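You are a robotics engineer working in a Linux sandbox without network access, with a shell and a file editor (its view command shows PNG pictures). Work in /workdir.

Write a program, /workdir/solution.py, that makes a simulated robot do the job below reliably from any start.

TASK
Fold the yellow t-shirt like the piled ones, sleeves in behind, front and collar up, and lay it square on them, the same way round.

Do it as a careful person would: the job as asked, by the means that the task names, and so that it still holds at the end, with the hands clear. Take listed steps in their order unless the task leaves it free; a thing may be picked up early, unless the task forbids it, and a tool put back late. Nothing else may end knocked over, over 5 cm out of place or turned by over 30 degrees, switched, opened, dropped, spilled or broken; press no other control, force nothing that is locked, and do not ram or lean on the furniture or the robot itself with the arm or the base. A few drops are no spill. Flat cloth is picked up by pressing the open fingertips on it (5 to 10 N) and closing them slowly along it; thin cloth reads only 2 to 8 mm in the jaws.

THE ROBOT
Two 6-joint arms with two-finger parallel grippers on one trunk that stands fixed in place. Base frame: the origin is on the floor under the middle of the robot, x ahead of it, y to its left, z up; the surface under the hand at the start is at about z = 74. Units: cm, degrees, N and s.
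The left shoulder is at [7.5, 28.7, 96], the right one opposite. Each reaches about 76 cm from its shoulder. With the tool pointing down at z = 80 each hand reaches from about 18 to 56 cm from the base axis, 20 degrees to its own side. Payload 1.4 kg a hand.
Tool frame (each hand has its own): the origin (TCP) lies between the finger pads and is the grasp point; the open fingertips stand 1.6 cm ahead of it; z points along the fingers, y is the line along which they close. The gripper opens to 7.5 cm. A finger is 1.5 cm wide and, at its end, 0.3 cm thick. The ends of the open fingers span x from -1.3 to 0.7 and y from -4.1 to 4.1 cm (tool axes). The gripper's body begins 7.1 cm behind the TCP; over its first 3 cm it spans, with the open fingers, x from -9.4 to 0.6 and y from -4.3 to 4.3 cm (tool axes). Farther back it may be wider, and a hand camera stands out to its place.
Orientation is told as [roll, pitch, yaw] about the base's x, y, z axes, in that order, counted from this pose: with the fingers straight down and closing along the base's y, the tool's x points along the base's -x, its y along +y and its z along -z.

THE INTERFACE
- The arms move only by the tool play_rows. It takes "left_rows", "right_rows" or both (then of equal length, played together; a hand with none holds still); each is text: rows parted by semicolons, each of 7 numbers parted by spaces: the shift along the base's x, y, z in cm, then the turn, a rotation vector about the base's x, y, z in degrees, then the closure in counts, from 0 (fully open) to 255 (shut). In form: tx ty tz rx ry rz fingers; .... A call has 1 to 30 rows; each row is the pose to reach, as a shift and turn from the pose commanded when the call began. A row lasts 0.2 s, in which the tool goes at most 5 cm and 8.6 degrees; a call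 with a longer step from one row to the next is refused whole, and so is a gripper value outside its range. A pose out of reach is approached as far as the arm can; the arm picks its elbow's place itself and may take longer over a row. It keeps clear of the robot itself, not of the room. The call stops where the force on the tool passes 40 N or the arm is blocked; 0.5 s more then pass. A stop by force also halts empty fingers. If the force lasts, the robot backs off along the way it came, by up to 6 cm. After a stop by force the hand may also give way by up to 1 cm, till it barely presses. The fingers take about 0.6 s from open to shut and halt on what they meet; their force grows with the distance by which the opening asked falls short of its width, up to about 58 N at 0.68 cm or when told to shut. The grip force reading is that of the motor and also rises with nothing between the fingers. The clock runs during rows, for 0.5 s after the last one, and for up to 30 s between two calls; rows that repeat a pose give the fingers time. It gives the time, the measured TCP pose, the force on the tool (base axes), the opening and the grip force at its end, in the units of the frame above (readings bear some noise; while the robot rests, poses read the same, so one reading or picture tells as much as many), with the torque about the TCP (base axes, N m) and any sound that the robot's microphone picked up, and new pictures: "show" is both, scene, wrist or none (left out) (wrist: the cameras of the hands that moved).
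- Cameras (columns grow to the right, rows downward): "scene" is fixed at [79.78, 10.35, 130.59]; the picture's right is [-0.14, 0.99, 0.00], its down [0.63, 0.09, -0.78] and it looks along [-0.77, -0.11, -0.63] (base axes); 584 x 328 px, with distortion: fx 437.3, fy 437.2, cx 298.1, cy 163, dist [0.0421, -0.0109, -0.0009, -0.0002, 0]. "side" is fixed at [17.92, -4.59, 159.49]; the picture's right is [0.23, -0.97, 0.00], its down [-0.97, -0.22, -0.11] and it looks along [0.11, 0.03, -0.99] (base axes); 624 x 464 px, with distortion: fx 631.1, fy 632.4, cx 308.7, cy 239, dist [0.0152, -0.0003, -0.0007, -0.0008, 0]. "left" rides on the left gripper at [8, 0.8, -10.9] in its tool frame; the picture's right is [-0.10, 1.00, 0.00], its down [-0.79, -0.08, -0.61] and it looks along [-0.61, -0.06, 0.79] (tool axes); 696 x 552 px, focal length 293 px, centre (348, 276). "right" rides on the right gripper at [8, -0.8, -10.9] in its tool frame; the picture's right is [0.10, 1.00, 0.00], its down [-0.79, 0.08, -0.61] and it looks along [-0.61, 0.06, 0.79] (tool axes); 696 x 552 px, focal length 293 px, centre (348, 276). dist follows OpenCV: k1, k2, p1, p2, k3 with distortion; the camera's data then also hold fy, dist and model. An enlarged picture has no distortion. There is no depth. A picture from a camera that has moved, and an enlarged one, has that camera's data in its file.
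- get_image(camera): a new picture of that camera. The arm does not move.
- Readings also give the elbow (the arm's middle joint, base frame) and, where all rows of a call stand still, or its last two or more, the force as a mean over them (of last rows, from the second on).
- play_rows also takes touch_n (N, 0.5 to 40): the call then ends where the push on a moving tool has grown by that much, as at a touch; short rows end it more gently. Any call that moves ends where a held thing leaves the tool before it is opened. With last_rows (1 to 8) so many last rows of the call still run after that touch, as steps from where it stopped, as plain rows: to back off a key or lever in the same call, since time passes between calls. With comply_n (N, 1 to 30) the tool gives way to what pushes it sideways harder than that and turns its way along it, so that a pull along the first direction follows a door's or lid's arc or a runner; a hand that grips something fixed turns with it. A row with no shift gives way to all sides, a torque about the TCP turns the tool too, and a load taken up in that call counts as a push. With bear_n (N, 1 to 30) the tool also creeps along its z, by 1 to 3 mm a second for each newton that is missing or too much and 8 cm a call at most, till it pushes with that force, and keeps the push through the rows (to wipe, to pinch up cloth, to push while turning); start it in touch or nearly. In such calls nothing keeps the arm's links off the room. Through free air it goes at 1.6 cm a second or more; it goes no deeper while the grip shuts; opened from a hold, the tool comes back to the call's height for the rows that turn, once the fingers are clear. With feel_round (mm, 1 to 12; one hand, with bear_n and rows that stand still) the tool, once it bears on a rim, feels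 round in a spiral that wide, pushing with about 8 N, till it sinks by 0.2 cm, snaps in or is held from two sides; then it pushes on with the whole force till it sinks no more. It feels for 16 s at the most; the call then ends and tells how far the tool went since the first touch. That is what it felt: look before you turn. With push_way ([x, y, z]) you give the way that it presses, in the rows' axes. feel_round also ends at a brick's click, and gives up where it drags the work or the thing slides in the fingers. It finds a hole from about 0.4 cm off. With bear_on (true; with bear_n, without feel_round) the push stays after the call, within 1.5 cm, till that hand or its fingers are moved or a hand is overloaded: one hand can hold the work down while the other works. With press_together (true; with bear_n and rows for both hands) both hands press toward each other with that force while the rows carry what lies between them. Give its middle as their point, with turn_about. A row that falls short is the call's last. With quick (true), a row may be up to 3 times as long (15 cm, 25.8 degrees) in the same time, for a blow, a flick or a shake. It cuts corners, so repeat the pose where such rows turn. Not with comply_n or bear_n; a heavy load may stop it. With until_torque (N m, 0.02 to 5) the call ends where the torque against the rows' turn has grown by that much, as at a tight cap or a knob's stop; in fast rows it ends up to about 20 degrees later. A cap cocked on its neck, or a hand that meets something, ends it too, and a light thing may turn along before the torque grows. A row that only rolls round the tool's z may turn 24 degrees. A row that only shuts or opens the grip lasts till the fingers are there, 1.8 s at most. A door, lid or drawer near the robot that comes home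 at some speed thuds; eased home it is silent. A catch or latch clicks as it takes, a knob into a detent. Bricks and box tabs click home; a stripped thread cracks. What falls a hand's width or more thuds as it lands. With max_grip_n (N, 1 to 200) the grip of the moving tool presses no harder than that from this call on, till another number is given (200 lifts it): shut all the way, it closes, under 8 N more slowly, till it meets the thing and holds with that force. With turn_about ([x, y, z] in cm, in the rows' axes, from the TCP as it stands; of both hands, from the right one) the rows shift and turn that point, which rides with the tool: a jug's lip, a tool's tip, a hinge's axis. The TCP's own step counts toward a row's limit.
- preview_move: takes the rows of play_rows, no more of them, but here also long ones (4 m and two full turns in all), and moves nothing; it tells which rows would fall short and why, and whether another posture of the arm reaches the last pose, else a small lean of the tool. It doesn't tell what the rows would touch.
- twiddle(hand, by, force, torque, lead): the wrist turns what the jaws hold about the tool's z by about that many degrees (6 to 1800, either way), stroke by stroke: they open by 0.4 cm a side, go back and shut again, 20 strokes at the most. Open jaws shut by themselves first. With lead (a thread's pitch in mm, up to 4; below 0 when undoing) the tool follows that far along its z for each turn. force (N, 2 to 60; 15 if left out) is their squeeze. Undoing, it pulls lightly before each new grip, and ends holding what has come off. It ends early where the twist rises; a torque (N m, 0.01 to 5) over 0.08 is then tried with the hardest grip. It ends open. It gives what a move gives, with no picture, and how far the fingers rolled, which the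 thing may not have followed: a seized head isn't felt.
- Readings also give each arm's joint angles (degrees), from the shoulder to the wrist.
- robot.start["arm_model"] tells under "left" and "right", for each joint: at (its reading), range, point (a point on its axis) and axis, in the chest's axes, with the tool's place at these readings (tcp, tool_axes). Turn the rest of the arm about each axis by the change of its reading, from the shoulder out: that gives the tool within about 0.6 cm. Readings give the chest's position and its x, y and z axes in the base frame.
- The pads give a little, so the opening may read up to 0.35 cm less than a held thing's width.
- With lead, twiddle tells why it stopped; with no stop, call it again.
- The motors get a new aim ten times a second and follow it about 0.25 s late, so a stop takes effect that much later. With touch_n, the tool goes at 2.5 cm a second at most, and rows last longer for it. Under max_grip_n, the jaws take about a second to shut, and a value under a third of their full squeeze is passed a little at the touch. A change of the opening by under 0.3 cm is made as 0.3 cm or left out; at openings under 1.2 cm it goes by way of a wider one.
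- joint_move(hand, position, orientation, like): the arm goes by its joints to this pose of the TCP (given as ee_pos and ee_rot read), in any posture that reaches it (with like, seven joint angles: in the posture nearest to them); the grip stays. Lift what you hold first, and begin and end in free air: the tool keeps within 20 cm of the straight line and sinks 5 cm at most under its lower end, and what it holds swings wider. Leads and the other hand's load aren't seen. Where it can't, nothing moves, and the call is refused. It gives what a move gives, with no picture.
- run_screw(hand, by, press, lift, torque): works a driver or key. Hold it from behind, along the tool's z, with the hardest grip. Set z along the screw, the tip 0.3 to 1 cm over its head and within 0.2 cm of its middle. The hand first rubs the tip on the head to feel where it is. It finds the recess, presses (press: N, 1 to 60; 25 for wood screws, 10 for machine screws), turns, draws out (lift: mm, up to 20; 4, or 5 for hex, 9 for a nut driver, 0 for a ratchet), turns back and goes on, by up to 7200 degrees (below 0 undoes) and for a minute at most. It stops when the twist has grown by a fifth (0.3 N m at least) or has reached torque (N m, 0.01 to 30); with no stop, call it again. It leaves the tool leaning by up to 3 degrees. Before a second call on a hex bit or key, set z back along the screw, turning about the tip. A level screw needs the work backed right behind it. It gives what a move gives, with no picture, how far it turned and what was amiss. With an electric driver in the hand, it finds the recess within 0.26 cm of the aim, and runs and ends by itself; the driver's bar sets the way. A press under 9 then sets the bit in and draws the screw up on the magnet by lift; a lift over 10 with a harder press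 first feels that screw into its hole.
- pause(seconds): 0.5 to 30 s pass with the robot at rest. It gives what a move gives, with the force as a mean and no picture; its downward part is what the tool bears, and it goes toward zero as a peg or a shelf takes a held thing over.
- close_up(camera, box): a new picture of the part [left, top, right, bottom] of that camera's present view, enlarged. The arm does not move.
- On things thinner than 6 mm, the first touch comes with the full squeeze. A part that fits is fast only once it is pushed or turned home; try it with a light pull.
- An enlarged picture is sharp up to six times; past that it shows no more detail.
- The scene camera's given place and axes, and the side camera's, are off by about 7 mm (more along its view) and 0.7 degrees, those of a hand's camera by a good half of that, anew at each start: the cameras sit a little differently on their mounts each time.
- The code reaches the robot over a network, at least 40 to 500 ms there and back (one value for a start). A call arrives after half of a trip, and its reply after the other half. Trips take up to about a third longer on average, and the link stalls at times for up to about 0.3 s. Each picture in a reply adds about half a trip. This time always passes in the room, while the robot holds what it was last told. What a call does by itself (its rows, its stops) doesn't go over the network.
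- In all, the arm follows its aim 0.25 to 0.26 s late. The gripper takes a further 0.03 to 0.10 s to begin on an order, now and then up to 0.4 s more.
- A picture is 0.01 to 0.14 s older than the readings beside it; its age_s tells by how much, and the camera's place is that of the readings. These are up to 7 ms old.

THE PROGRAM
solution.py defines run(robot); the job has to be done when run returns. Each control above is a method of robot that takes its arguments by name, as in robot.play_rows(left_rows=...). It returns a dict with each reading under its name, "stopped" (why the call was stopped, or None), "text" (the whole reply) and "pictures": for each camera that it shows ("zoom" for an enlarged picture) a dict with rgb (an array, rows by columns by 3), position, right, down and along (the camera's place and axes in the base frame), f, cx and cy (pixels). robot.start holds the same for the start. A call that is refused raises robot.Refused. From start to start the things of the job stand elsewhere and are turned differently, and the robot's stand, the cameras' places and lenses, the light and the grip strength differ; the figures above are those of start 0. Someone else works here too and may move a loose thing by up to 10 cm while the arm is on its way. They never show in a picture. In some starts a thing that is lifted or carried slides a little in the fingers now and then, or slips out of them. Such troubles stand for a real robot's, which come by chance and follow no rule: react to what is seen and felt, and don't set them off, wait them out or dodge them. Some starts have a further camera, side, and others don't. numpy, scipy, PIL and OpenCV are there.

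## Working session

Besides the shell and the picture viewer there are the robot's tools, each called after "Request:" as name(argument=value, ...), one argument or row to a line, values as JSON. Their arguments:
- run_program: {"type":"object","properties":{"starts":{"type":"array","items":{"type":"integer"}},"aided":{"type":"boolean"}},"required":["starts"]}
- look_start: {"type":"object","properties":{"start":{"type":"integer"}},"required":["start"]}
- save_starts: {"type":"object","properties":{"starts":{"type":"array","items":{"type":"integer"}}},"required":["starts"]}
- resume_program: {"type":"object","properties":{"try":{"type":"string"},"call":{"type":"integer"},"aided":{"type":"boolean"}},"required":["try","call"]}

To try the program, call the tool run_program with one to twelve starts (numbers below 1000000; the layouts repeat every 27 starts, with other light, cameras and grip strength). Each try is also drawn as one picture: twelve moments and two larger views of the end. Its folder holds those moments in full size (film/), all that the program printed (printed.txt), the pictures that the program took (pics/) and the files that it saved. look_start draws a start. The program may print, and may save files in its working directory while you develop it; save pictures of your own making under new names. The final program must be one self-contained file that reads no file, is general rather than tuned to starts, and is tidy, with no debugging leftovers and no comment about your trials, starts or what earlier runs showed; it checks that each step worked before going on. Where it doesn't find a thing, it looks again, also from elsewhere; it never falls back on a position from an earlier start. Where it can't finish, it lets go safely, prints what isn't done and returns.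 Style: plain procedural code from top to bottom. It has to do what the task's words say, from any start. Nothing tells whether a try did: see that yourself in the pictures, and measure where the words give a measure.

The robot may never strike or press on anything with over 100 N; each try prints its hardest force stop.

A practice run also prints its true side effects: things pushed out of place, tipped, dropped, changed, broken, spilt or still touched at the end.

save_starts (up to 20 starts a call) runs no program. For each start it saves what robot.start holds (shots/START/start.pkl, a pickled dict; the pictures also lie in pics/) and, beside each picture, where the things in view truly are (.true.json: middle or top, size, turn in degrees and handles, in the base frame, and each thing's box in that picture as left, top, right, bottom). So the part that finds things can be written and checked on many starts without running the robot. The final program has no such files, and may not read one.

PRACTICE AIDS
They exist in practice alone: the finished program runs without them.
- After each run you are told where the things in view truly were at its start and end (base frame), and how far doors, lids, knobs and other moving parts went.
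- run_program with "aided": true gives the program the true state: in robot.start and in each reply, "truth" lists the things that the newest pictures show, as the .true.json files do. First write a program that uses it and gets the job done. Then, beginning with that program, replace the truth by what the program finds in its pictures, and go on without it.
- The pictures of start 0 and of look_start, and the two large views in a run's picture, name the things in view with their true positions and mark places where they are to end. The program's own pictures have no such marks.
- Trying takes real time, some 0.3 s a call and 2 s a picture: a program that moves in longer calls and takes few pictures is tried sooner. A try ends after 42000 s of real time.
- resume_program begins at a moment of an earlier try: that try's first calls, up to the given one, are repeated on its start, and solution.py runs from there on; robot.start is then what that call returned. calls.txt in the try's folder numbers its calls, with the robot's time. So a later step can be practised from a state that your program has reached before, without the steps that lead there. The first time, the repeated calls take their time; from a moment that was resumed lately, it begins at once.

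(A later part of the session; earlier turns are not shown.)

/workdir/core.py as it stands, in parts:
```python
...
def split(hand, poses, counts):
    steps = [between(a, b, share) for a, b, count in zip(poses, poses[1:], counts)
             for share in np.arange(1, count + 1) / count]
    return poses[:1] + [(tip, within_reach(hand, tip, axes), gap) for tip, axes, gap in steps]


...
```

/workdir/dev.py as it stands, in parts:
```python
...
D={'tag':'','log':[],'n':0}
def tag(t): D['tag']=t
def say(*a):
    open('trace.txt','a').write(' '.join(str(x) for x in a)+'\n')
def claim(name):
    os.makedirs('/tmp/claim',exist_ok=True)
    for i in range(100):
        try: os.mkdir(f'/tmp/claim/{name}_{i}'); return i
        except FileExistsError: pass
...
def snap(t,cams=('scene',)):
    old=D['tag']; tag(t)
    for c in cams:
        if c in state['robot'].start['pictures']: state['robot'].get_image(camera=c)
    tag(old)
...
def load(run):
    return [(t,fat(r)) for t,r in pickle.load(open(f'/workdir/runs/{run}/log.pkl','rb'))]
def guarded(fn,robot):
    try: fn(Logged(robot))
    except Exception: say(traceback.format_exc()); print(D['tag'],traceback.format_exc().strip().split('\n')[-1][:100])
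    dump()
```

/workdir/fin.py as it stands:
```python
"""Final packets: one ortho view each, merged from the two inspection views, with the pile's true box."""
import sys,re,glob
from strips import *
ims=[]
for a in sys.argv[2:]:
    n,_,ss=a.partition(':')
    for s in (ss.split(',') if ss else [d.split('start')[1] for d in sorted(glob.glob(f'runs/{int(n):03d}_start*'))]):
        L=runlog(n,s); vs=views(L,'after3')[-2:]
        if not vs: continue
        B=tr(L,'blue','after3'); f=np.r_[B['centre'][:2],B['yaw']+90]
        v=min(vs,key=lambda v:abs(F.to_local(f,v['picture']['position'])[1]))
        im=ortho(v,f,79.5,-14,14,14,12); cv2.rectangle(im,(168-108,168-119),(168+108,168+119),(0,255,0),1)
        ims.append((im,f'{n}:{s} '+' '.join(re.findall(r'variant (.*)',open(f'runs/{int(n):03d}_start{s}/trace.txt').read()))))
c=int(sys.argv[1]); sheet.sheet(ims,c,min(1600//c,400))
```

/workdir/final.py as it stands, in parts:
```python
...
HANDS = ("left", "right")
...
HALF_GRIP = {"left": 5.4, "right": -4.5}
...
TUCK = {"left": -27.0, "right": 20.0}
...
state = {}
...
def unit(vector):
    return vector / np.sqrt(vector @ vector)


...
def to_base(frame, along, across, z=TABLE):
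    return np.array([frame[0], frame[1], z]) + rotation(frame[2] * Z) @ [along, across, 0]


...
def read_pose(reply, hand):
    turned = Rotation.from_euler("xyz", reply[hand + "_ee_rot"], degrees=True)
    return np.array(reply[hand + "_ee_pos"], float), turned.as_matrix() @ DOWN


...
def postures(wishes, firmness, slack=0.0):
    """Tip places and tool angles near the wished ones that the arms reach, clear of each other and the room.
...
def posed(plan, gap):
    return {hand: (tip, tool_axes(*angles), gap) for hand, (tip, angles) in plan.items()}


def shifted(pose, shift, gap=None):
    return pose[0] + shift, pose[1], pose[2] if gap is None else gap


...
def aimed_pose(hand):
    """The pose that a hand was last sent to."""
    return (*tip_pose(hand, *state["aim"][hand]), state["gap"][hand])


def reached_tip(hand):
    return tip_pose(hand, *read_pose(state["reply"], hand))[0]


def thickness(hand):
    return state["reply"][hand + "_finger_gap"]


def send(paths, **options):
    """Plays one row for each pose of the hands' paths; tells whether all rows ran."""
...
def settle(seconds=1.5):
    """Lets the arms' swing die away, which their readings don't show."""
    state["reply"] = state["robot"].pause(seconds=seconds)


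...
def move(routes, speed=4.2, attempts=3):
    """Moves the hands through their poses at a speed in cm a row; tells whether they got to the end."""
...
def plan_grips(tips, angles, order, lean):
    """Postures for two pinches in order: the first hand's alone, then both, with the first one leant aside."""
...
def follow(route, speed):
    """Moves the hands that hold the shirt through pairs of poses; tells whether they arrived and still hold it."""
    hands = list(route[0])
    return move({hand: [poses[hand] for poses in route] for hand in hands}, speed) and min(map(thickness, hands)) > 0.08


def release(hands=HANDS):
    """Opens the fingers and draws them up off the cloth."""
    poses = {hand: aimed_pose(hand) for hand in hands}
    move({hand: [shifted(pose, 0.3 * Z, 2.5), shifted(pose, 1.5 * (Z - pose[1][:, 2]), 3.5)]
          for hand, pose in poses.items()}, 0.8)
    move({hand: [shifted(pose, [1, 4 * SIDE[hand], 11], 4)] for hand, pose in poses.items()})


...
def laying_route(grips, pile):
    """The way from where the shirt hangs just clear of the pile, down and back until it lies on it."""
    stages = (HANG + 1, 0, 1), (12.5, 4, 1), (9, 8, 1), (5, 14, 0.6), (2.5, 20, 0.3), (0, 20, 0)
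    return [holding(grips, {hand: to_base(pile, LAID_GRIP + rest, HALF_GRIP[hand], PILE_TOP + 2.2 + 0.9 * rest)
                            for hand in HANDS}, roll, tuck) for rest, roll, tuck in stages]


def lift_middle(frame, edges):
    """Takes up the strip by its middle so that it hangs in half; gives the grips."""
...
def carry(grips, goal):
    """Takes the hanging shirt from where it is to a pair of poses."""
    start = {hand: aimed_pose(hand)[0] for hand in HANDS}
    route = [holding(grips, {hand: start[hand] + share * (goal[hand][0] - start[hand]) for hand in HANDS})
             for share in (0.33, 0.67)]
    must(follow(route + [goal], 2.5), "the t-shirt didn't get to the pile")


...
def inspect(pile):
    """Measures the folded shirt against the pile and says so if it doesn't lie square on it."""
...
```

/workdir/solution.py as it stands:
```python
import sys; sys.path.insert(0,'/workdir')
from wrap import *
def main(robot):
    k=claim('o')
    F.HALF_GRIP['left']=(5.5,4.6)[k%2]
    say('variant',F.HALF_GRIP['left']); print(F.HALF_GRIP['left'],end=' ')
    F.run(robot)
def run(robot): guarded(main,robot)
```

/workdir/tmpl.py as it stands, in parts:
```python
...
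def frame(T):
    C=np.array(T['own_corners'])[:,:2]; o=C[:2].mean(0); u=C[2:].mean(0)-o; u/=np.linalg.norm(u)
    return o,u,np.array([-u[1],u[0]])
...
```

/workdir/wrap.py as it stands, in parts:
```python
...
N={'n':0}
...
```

View /workdir/v2.png

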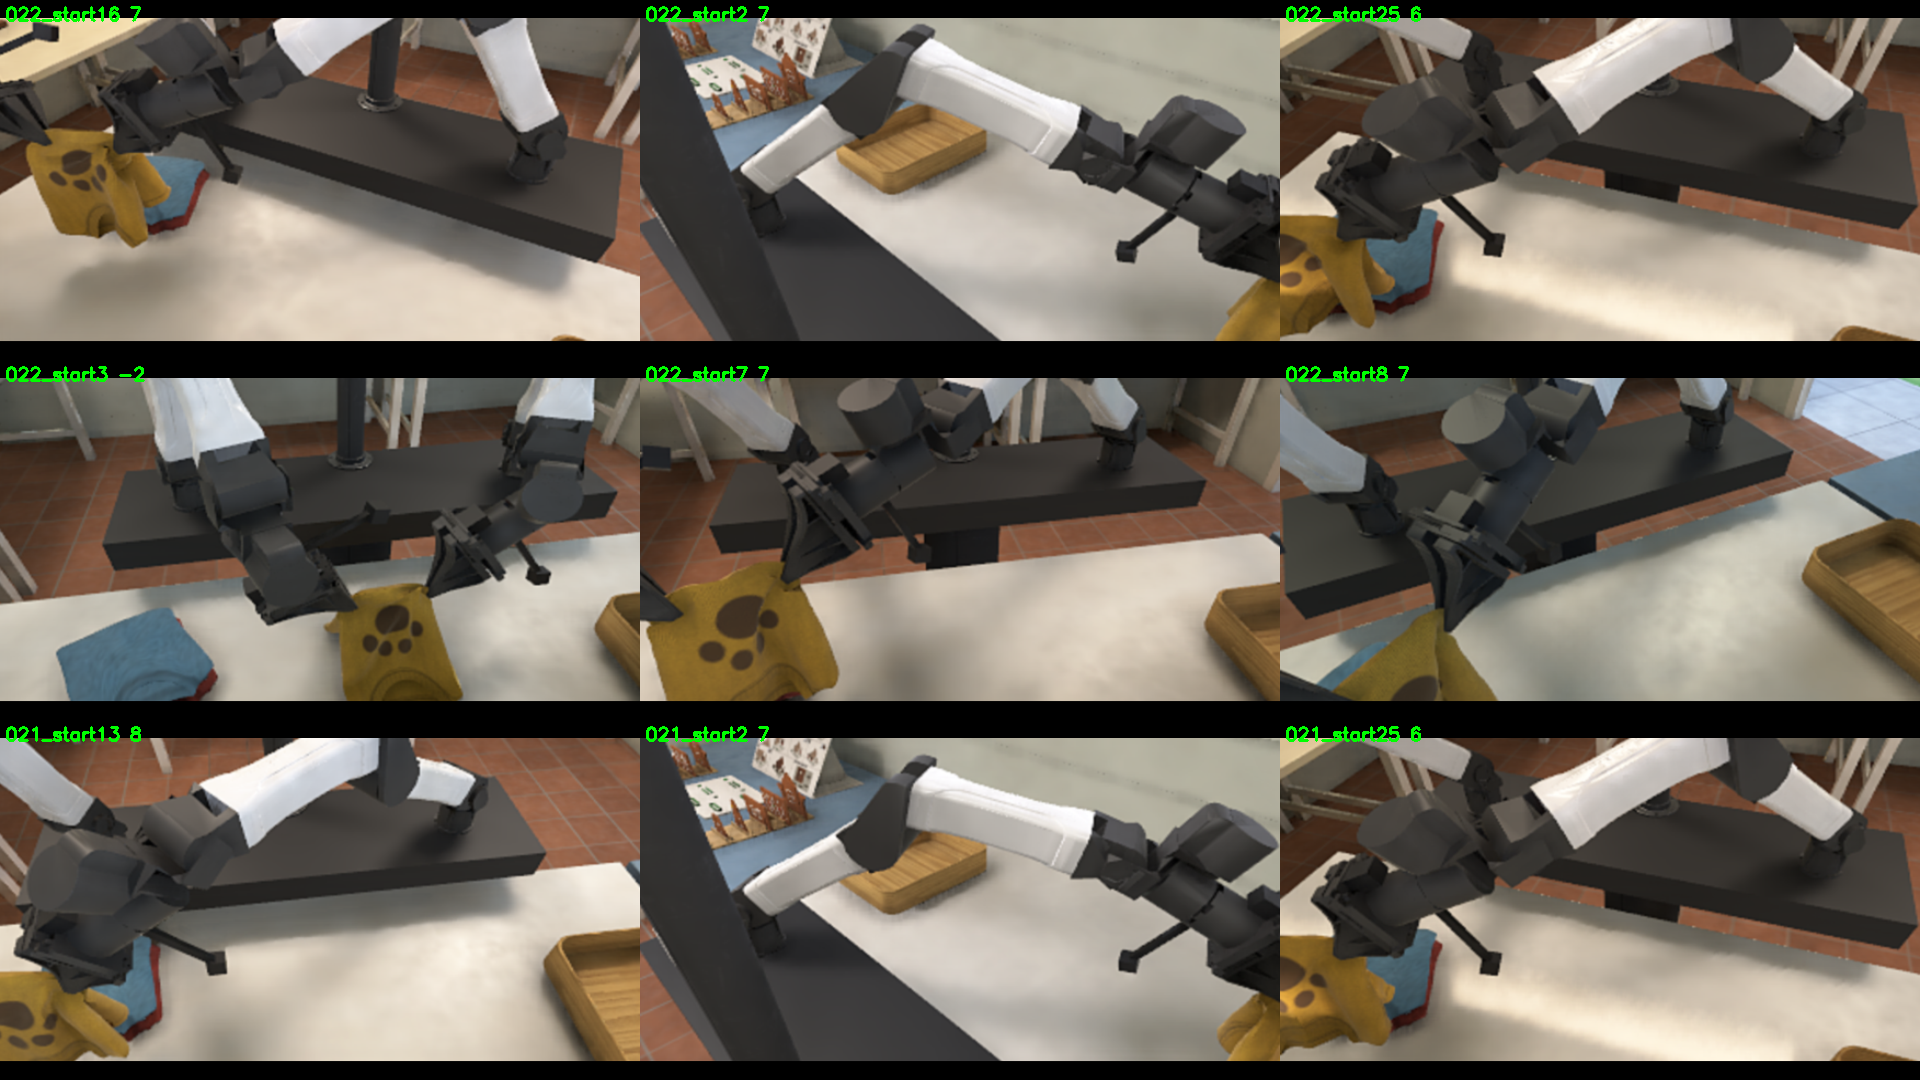

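```bash
cd /workdir && for r in 017 018 019; do python wid.py $r 2>&1 | tail -12; done; ls runs | cut -c1-3 | uniq -c | tr '\n' ' '
```

```text
018: 12 1 30 strip [ 13.6  17.3  17.2] margin [  4.6   5.0] final L [  8.9   9.2   9.9  10.3] R [  7.2   7.8   8.6   9.5] W [ 16.1  17.0  18.5  19.7] th 0.62 0.62
018: 19 10 20 strip [  nan  15.9  16.1] margin [  3.7   4.6] final L [  6.3   nan   nan   8.0] R [ 10.0  10.0  10.3  10.4] W [ 16.3   nan   nan  18.5] th 0.66 0.73
018:  2 5 30 strip [ 13.5  15.8  17.1] margin [  3.8   4.4] final L [  8.9   8.7   9.0   9.3] R [  7.0   7.8   8.5   9.4] W [ 15.9  16.5  17.6  18.6] th 0.61 0.68
018: 20 7 30 strip [ 16.1  17.9  17.2] margin [  5.6   4.8] final L [  7.4   7.9   8.2   8.4] R [  8.2   nan   nan   8.1] W [ 15.7   nan   nan  16.5] th 0.62 0.65
018: 22 2 20 strip [  nan  14.6  15.4] margin [  2.8   3.8] final L [  8.7   8.8   9.3   9.9] R [  6.3   6.8   7.4   8.0] W [ 15.0  15.6  16.7  17.9] th 0.68 0.62
018: 25 3 30 strip [ 13.5  15.9  18.4] margin [  3.9   4.4] final L [  8.2   9.1   9.8   9.9] R [  7.5   7.6   nan   9.2] W [ 15.6  16.7   nan  19.0] th 0.65 0.6
018:  3 6 20 strip [ 17.8  16.2  18.8] margin [  3.8   4.5] final L [  nan   nan   nan   8.6] R [  9.2  10.1  11.0  11.1] W [  nan   nan   nan  19.7] th 0.61 0.63
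018:  5 11 30 strip [ 16.2  16.6  17.1] margin [  3.9   5.2] final L [  7.5   7.5   8.0   7.5] R [  8.2   8.6   9.1   9.8] W [ 15.7  16.1  17.1  17.3] th 0.75 0.66
018:  8 4 20 strip [ 17.2  16.8  16.5] margin [  4.0   5.0] final L [  7.7   8.1   8.9   9.7] R [  8.2   9.3  10.6  10.2] W [ 15.9  17.4  19.5  19.9] th 0.67 0.59
Traceback (most recent call last):
  File "/workdir/wid.py", line 18, in <module>
    L=runlog(n,s); T=open(f'runs/{int(n):03d}_start{s}/trace.txt').read(); B=tr(L,'blue','after3')
  File "/workdir/strips.py", line 6, in runlog
    d=f'{int(n):03d}_start{s}'; F.state.update(pickle.load(open(f'runs/{d}/state.pkl','rb'))); return load(d)
                                                           ~~~~^^^^^^^^^^^^^^^^^^^^^^^^^^^^
FileNotFoundError: [Errno 2] No such file or directory: 'runs/019_start0/state.pkl'
      1 003       3 004       6 005      12 006      12 007       3 008      12 009      12 010      12 011      12 012      12 013      12 014      12 015      12 016       1 017      12 018       4 019       4 020      12 021      12 022 
```

```bash
cd /workdir && ls runs/017* runs/003*; grep "^#" runs/017*/trace.txt | awk 'NR%4==1' | cut -c1-80 | head -30; grep "^#" runs/022_start19/trace.txt | cut -c1-80 | sed -n 56,95p; sed -n 60,68p runs/022_start19/calls.txt | cut -c1-120
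```

```text
runs/003_start0:
calls.txt
film
film.png
log.pkl
pics
printed.txt
solution.py

runs/017_start25:
calls.txt
film
film.png
log.pkl
pics
printed.txt
solution.py
state.pkl
trace.txt
#4 [a_2] pause n=0 t=45.0 real=5
#12 [a_6] pause n=0 t=49.7 real=18
#21 [b0_4] pause n=0 t=56.7 real=34
#30 [c0_2] pause n=0 t=63.6 real=54
#38 [c0_6] pause n=0 t=68.3 real=67
#47 [b1_4] pause n=0 t=75.5 real=85
#56 [c1_2] pause n=0 t=82.7 real=104
#64 [c1_6] pause n=0 t=87.4 real=116
#73 [b2_4] pause n=0 t=94.4 real=135
#82 [c2_2] pause n=0 t=101.4 real=155
#90 [c2_6] pause n=0 t=106.1 real=166
#73 [pinch3] pause n=0 t=139.7 real=2229
#74 [pinch3] play_rows n=4 t=141.3 real=2285
#75 [pinch3] play_rows n=4 t=142.9 real=2340
#76 [pinch3] play_rows n=1 t=145.9 real=2530
#77 [way3_1] play_rows n=6 t=147.9 real=2621
#78 [way3_1] play_rows n=5 t=149.8 real=2690
#79 [way3_2] play_rows n=7 t=152.7 real=2794
#80 [way3_2] play_rows n=6 t=154.7 real=2877
#81 [over3] pause n=0 t=157.0 real=2971
#83 [way3_3] play_rows n=8 t=159.9 real=3104
#84 [way3_3] play_rows n=8 t=162.3 real=3230
#85 [open3] play_rows n=6 t=164.4 real=3303
#86 [open3] play_rows n=4 t=166.5 real=3332
#87 [after3] play_rows n=14 t=170.1 real=3339
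#88 [after3] play_rows n=6 t=172.2 real=3343
#89 [after3] pause n=0 t=174.5 real=3347
#91 [after3] play_rows n=13 t=178.5 real=3357
#92 [after3] pause n=0 t=180.8 real=3360
60 113.5 s play_rows
61 115.8 s pause
62 116.1 s get_image
63 119.8 s play_rows
64 122.0 s pause
65 122.3 s get_image
66 126.8 s play_rows
67 129.1 s pause
68 129.4 s get_image
```

```bash
cd /workdir && cat runs/018_start12/solution.py; for v in 2 3 4; do echo v$v; grep -A8 "^def half_grips" final_v$v.py; grep "^HALF_GRIP\|^TUCK\|^FOLD_LINE" final_v$v.py; done; grep -h "^grips" runs/018*/trace.txt | awk 'NR%3==0' | head -12; python fin.py 4 018
```

```text
import sys; sys.path.insert(0,'/workdir')
from wrap import *
def main(robot):
    k=claim('k'); F.PUSH_ROLL=(20,30)[k%2]; say('variant',k,F.PUSH_ROLL); print(F.PUSH_ROLL,end=' ')
    F.run(robot)
def run(robot): guarded(main,robot)
v2
def half_grips(frame, edges):
    """Grips side by side across the middle of the strip."""
    middle = (edges[1] - edges[-1]) / 2
    tips = {hand: to_base(frame, HALF_LINE, middle + SIDE[hand] * HALF_GRIP, CLOTH + 0.6) for hand in HANDS}
    angles = {"left": np.array([frame[2] - 90, 0, -35]), "right": np.array([frame[2] - 90, 0, 20])}
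    return plan_grips(tips, angles, HANDS, 0)


def bearing(tips):
FOLD_LINE = {-1: 7.8, 1: 8.5}
HALF_GRIP = 4.5
TUCK = 27.0
v3
def half_grips(frame, edges):
    """Grips side by side across the middle of the strip."""
    middle = (edges[1] - edges[-1]) / 2
    tips = {hand: to_base(frame, HALF_LINE, middle + SIDE[hand] * HALF_GRIP, CLOTH + 0.6) for hand in HANDS}
    angles = {"left": np.array([frame[2] - 90, 0, -35]), "right": np.array([frame[2] - 90, 0, 20])}
    return plan_grips(tips, angles, HANDS, 0)


def bearing(tips):
FOLD_LINE = {-1: 7.8, 1: 9.0}
HALF_GRIP = 4.5
TUCK = 27.0
v4
def half_grips(frame, edges):
    """Grips side by side across the middle of the strip."""
    middle = (edges[1] - edges[-1]) / 2
    tips = {hand: to_base(frame, HALF_LINE, middle + SIDE[hand] * HALF_GRIP, CLOTH + 0.6) for hand in HANDS}
    angles = {"left": np.array([frame[2] - 90, 0, -35]), "right": np.array([frame[2] - 90, 0, 20])}
    return plan_grips(tips, angles, HANDS, 0)


def bearing(tips):
FOLD_LINE = {-1: 7.8, 1: 9.3}
HALF_GRIP = 4.5
TUCK = 27.0
```

View /workdir/v.png

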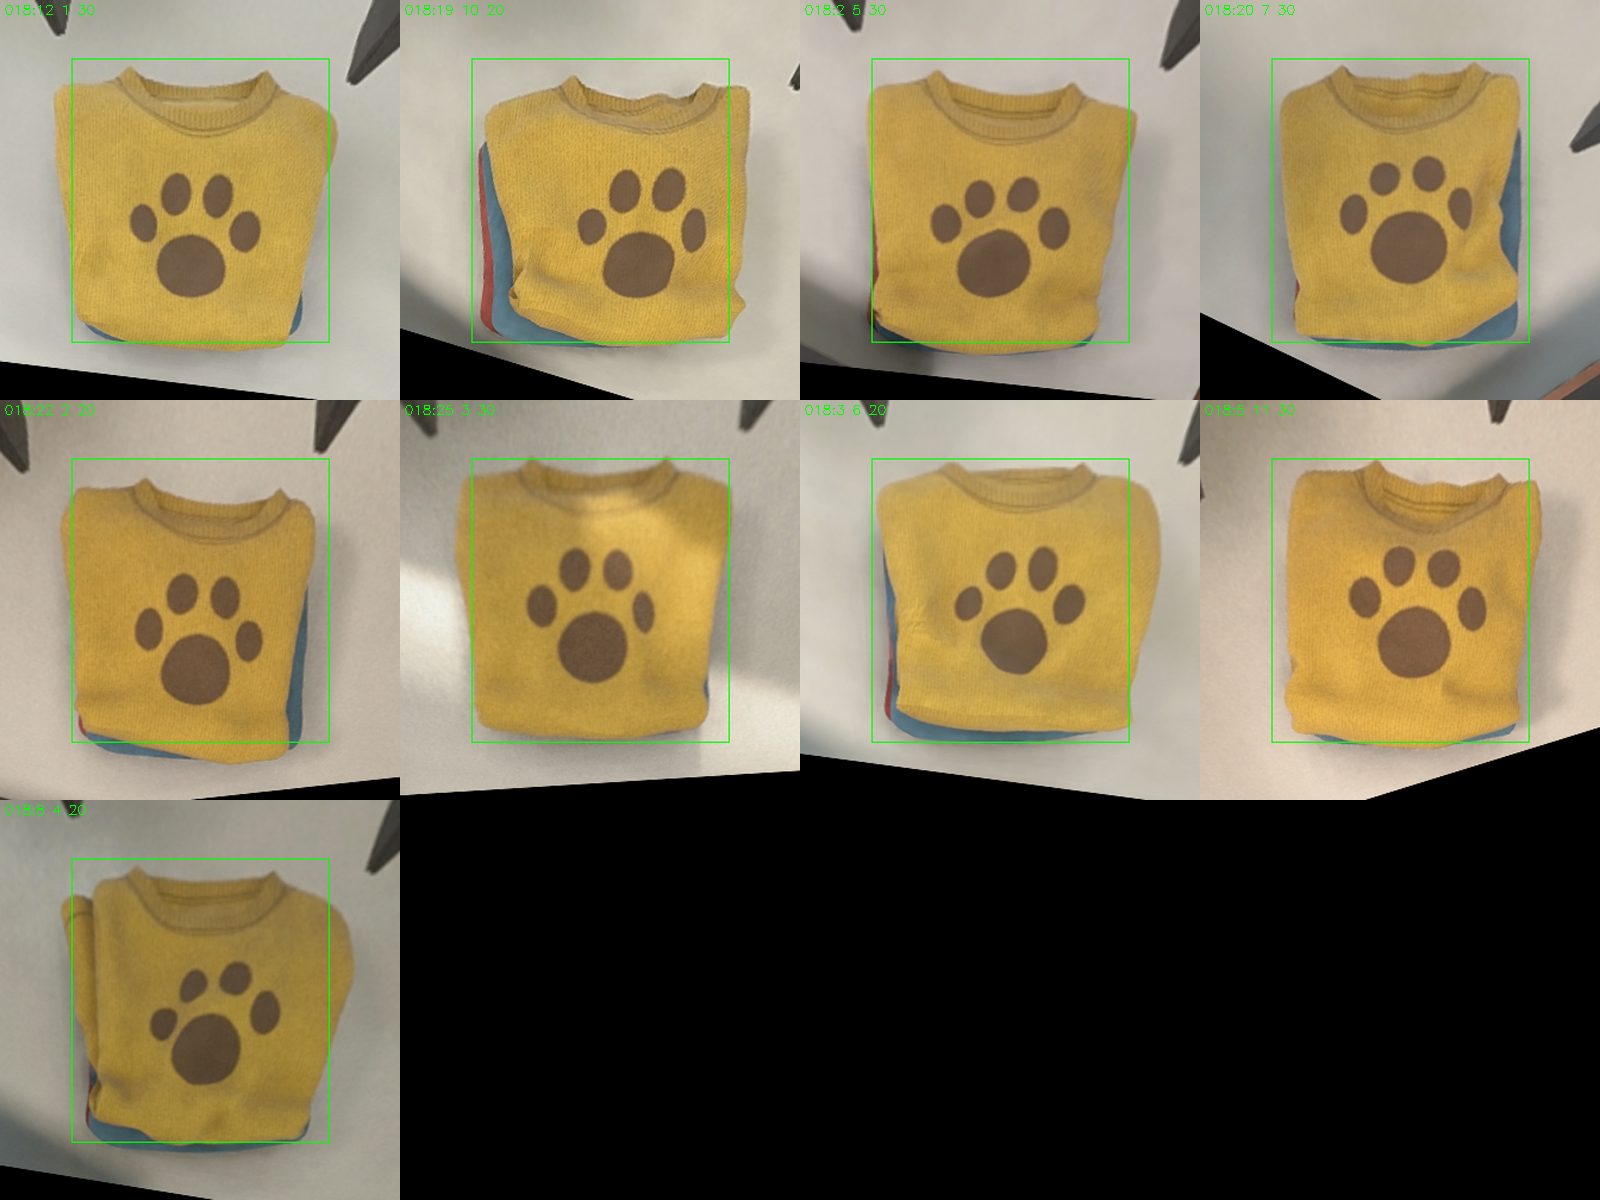

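```bash
cd /workdir && for s in 19 16 2 3 15; do grep -B3 -m1 "hover3" runs/022_start$s/trace.txt | grep "^#" | cut -c1-60; grep "^located" runs/022_start$s/trace.txt | tail -1; done; cat > exp3.py <<'E'
"""Half-fold experiments from a resumed moment."""
from wrap import *
import re
def grasp_both(grips,gap,wanted):
    poses=F.posed(grips['pinch'],gap)
    F.move({h:[F.shifted(p,4*F.Z)] for h,p in poses.items()}); F.settle(0.5)
    F.move({h:[F.shifted(p,0.4*F.Z)] for h,p in poses.items()},2.5)
    def press(gaps,**o):
        ok=F.send({h:[(*F.aimed_pose(h)[:2],g) for g in gaps] for h in F.HANDS},bear_n=7.5,push_way=[0,0,-1],**o)
        for h in F.HANDS:
            p,r=F.state['aim'][h]
            if ok: F.state['aim'][h]=np.r_[p[:2],F.read_pose(F.state['reply'],h)[0][2]-0.5],r
        return ok
    tag('pinch3')
    for _ in range(3):
        z={h:F.reached_tip(h)[2] for h in F.HANDS}; press([gap]*4)
        if all(F.state['reply'][h+'_force'][2]>7 or z[h]-F.reached_tip(h)[2]<0.15 for h in F.HANDS): break
    press([0],max_grip_n=40) or press([0])
    say('held',[F.thickness(h) for h in F.HANDS])
def setup(P):
    F.HALF_GRIP.update(left=P.get('gl',4.5),right=-P.get('gr',4.5)); F.TUCK.update(left=-P.get('tl',22),right=P.get('tr',22))
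    mode=P.get('mode','r')
    def half_grips(frame,edges):
        middle=(edges[1]-edges[-1])/2
        tips={h:F.to_base(frame,F.HALF_LINE,middle+F.HALF_GRIP[h],F.CLOTH+0.6) for h in F.HANDS}
        if mode=='r': return F.plan_grips(tips,{"left":np.array([frame[2]-90,0,-35]),"right":np.array([frame[2]-90,0,10])},F.HANDS[::-1],[0,0,10])
        angles={"left":np.array([frame[2]-90,0,-35]),"right":np.array([frame[2]-90,0,20])}
        if mode=='l': return F.plan_grips(tips,angles,F.HANDS,np.zeros(3))
        pair,strain=F.postures({h:(tips[h],angles[h]) for h in F.HANDS},{h:[0.15,F.FIRM,0.04] for h in F.HANDS})
        say('grips',pair)
        return {'order':F.HANDS[::-1],'pinch':pair,'strain':strain}
    F.half_grips=half_grips
    if mode=='b': F.grasp=grasp_both
    hold=F.holding
    def holding(grips,tips,roll=0.0,tuck=1.0):
        d=F.unit((tips['left']-tips['right'])*[1,1,0])*P.get('st',0)/2*(1 if tuck!=0.3 or roll else 0.5)
        return hold(grips,{'left':tips['left']+d,'right':tips['right']-d},roll,tuck)
    F.holding=holding
    F.still_there=lambda *a:True
    if 'gap' in P: F.HALF_GAP=P['gap']
def half(robot,src,P):
    st=pickle.load(open(f'/workdir/runs/{src}/state.pkl','rb')); T=open(f'/workdir/runs/{src}/trace.txt').read()
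    line=re.findall(r'located .*',T)[-1]; a,b=re.findall(r'\[(.*?)\]',line); frame=np.array(a.split(),float); e=eval(b); edges={-1:-e[0],1:e[1]}
    D['log'][:0]=[(t,r) for t,r in pickle.load(open(f'/workdir/runs/{src}/log.pkl','rb')) if t=='after2']
    say(line); say('variant',' '.join(f'{k}{v}' for k,v in P.items())); print(P,end=' ')
    F.state.update(st); F.state.update(robot=robot,reply=robot.start,gap={h:F.OPEN for h in F.HANDS}); F.settle(0.5)
    F.state['aim']={h:F.read_pose(F.state['reply'],h) for h in F.HANDS}
    N['n']=2; setup(P)
    grips=F.lift_middle(frame,edges)
    route=F.laying_route(grips,F.state['pile']); snap('hang',('scene','side'))
    F.carry(grips,route[0]); F.settle(1); F.follow(route[1:],2); F.release(); F.inspect(F.state['pile'])
E
cat > solution.py <<'E'
import sys; sys.path.insert(0,'/workdir')
from exp3 import *
V=[dict(mode='b',tl=20,tr=20),dict(mode='b',tl=8,tr=8,st=1.2)]
def main(robot): half(robot,'022_start19',V[claim('p')])
def run(robot): guarded(main,robot)
E
```

```text
#66 [hover3] play_rows n=15 t=126.8 real=1940
located [24.53 -5.8  12.44] [-6.54, 7.75] 0.44 other 5.8
#78 [hover3] play_rows n=16 t=163.4 real=1942
located [18.56 -1.   -0.22] [-7.25, 7.61] 1.2 other 6.7
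#78 [hover3] play_rows n=16 t=151.0 real=1955
located [21.15 -3.77  2.31] [-6.11, 7.68] 0.52 other 5.9
#75 [hover3] play_rows n=16 t=156.1 real=2026
located [18.18 -6.3   5.22] [-6.33, 7.9] 0.4 other 6.4
#75 [hover3] play_rows n=16 t=150.5 real=1935
located [ 20.26 -11.89   3.99] [-6.44, 8.24] 0.56 other 4.9
```

Request:
resume_program(
  try="022_start19",
  call=65,
  aided=true,
)

```text
start 19: the program ran to its end; ended at 176 s after 24 calls; force stops 0; side effects: none; picture: runs/023_start19/film.png
truly, at the start (base frame, cm): yellow t-shirt middle [41.2, 10.0, 74.2], its own corners (two of the hem, then the upper outer ends) [[18.0, 20.5, 74.2], [24.2, -8.9, 74.2], [55.8, -10.4, 74.3], [46.3, 34.6, 74.3]], the middle of its top edge [58.8, 13.7, 74.2], 100% lying open; folded blue t-shirt middle [32.9, -33.1, 77.0], turned -52.0 degrees; washing basket middle [46.8, 49.8, 77.5], turned -90.0 degrees; folded red t-shirt middle [32.8, -32.9, 75.0], turned -55.0 degrees
truly, at the end (base frame, cm): yellow t-shirt middle [33.7, -33.6, 79.6], its own corners (two of the hem, then the upper outer ends) [[36.4, -26.0, 79.4], [41.8, -31.0, 78.8], [37.0, -30.4, 78.6], [40.0, -35.6, 80.3]], the middle of its top edge [41.8, -28.4, 78.0], 25% lying open; folded blue t-shirt middle [32.9, -33.1, 77.0], turned -52.0 degrees; folded red t-shirt middle [32.8, -32.9, 75.0], turned -55.0 degrees; washing basket middle [46.8, 49.8, 77.5], turned -90.0 degrees
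{'mode': 'b', 'tl': 20, 'tr': 20} The folded t-shirt measures 19.9 by 17.5 cm; its edges are up to 1.8 cm off the pile's.
```

Request:
resume_program(
  try="022_start19",
  call=65,
  aided=true,
)

```text
start 19: the program ran to its end; ended at 175 s after 24 calls; force stops 0; side effects: none; picture: runs/024_start19/film.png
truly, at the start (base frame, cm): yellow t-shirt middle [41.2, 10.0, 74.2], its own corners (two of the hem, then the upper outer ends) [[18.0, 20.5, 74.2], [24.2, -8.9, 74.2], [55.8, -10.4, 74.3], [46.3, 34.6, 74.3]], the middle of its top edge [58.8, 13.7, 74.2], 100% lying open; folded blue t-shirt middle [32.9, -33.1, 77.0], turned -52.0 degrees; washing basket middle [46.8, 49.8, 77.5], turned -90.0 degrees; folded red t-shirt middle [32.8, -32.9, 75.0], turned -55.0 degrees
truly, at the end (base frame, cm): yellow t-shirt middle [33.7, -33.7, 79.4], its own corners (two of the hem, then the upper outer ends) [[37.0, -23.1, 79.0], [42.5, -32.1, 78.9], [35.6, -27.6, 79.3], [40.2, -34.9, 80.3]], the middle of its top edge [41.5, -28.6, 78.4], 27% lying open; folded blue t-shirt middle [32.9, -33.1, 77.0], turned -52.0 degrees; folded red t-shirt middle [32.8, -32.9, 75.0], turned -55.0 degrees; washing basket middle [46.8, 49.8, 77.5], turned -90.0 degrees
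{'mode': 'b', 'tl': 8, 'tr': 8, 'st': 1.2} The folded t-shirt measures 20.4 by 19.6 cm; its edges are up to 2.8 cm off the pile's.
after3 final.Trouble: the t-shirt doesn't lie square on the pile
```

```bash
cd /workdir; ls -d runs/02[3-9]*; for d in runs/02[3-9]*; do grep "^#" $d/trace.txt | sed -n '1p;$p' | cut -c1-80; grep -A2 pinch3 $d/trace.txt | cut -c1-150; done; ls -l --time-style=full-iso /tmp/claim | grep p_
```

```text
runs/023_start19
runs/024_start19
#1 [] pause n=0 t=123.8 real=3
#23 [after3] pause n=0 t=175.1 real=1044
#6 [pinch3] play_rows n=4 t=135.1 real=96
    l tip=[41.99  2.86 75.06] rot=[ -1.  -43.2 -78.2] F=[-2.33, 2.17, 6.81] gap=7.21 g=0.3
    r tip=[43.82 -5.67 74.47] rot=[ -0.1  28.1 -76. ] F=[-1.73, -0.61, 2.82] gap=7.21 g=0.0
#7 [pinch3] play_rows n=4 t=136.7 real=161
    l tip=[42.03  2.75 75.05] rot=[ -1.  -43.6 -78.3] F=[-2.08, 2.58, 9.76] gap=7.21 g=0.3
    r tip=[43.76 -5.31 74.34] rot=[  0.1  29.8 -75.9] F=[-1.48, -1.7, 6.71] gap=7.21 g=0.0
#8 [pinch3] play_rows n=1 t=140.0 real=300
    l tip=[42.44  2.34 74.97] rot=[  0.6 -45.  -79.6] F=[-2.3, 2.0, 11.3] gap=0.77 g=40.7
    r tip=[43.99 -4.81 74.23] rot=[  0.9  31.6 -75.5] F=[-3.4, -1.3, 9.5] gap=0.66 g=37.5
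#1 [] pause n=0 t=123.8 real=3
#23 [after3] pause n=0 t=174.4 real=936
#6 [pinch3] play_rows n=4 t=135.1 real=74
    l tip=[42.01  2.85 75.1 ] rot=[ -0.7 -43.4 -78.4] F=[-1.22, 1.4, 6.76] gap=7.21 g=0.1
    r tip=[43.81 -5.63 74.46] rot=[ -0.4  28.5 -76.1] F=[-1.21, -0.62, 2.98] gap=7.21 g=0.0
#7 [pinch3] play_rows n=4 t=136.7 real=123
    l tip=[42.03  2.76 75.05] rot=[ -0.7 -43.6 -78.4] F=[-2.56, 2.42, 9.56] gap=7.21 g=0.1
    r tip=[43.81 -5.32 74.35] rot=[ -0.3  30.  -76.1] F=[-2.37, -1.8, 6.59] gap=7.21 g=0.0
#8 [pinch3] play_rows n=1 t=139.8 real=263
    l tip=[42.42  2.39 75.02] rot=[  0.1 -44.9 -79.2] F=[-1.9, 1.6, 9.1] gap=0.66 g=39.2
    r tip=[44.06 -4.8  74.25] rot=[  1.   31.7 -75.6] F=[1.5, -0.2, 8.3] gap=0.66 g=39.2
drwxr-xr-x 2 agent agent 4096 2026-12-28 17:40:12.904761250 +0000 p_0
drwxr-xr-x 2 agent agent 4096 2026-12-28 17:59:56.052708117 +0000 p_1
```

```bash
cd /workdir && python fin.py 3 022:19 023 024; python wid.py 022:19 023 024; python - <<'E'
from dev import *
t=[]
for d in ('023_start19','024_start19'):
    L=load(d); row=[]
    for tg,r in L:
        if tg=='hang':
            for k,p in r['pictures'].items(): row.append(cv2.resize(p['rgb'][...,::-1],(800,int(800*p['rgb'].shape[0]/p['rgb'].shape[1])))[:449])
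    t.append(np.hstack(row))
cv2.imwrite('v2.png',np.vstack(t))
E
```

```text
022: 19 4.6 strip [  nan  14.4  15.5] margin [  3.5   2.5] final L [  4.7   nan   nan   7.2] R [  9.0   9.1   9.6   9.6] W [ 13.7   nan   nan  16.8] th 0.59 0.66
023: 19 modeb tl20 tr20 strip [  nan  14.4  15.5] margin [  3.7   3.4] final L [  5.7   nan   nan   7.5] R [  8.2   8.7   9.3   9.8] W [ 13.8   nan   nan  17.3] th 0.77 0.66
024: 19 modeb tl8 tr8 st1.2 strip [  nan  14.4  15.5] margin [  3.6   3.4] final L [  5.9   nan   nan   8.2] R [  9.0   9.7  10.4  11.2] W [ 14.9   nan   nan  19.5] th 0.66 0.66Traceback (most recent call last):
  File "<stdin>", line 8, in <module>
    return _nx.concatenate(arrs, 1, dtype=dtype, casting=casting)
           ~~~~~~~~~~~~~~~^^^^^^^^^^^^^^^^^^^^^^^^^^^^^^^^^^^^^^^
ValueError: need at least one array to concatenate
```

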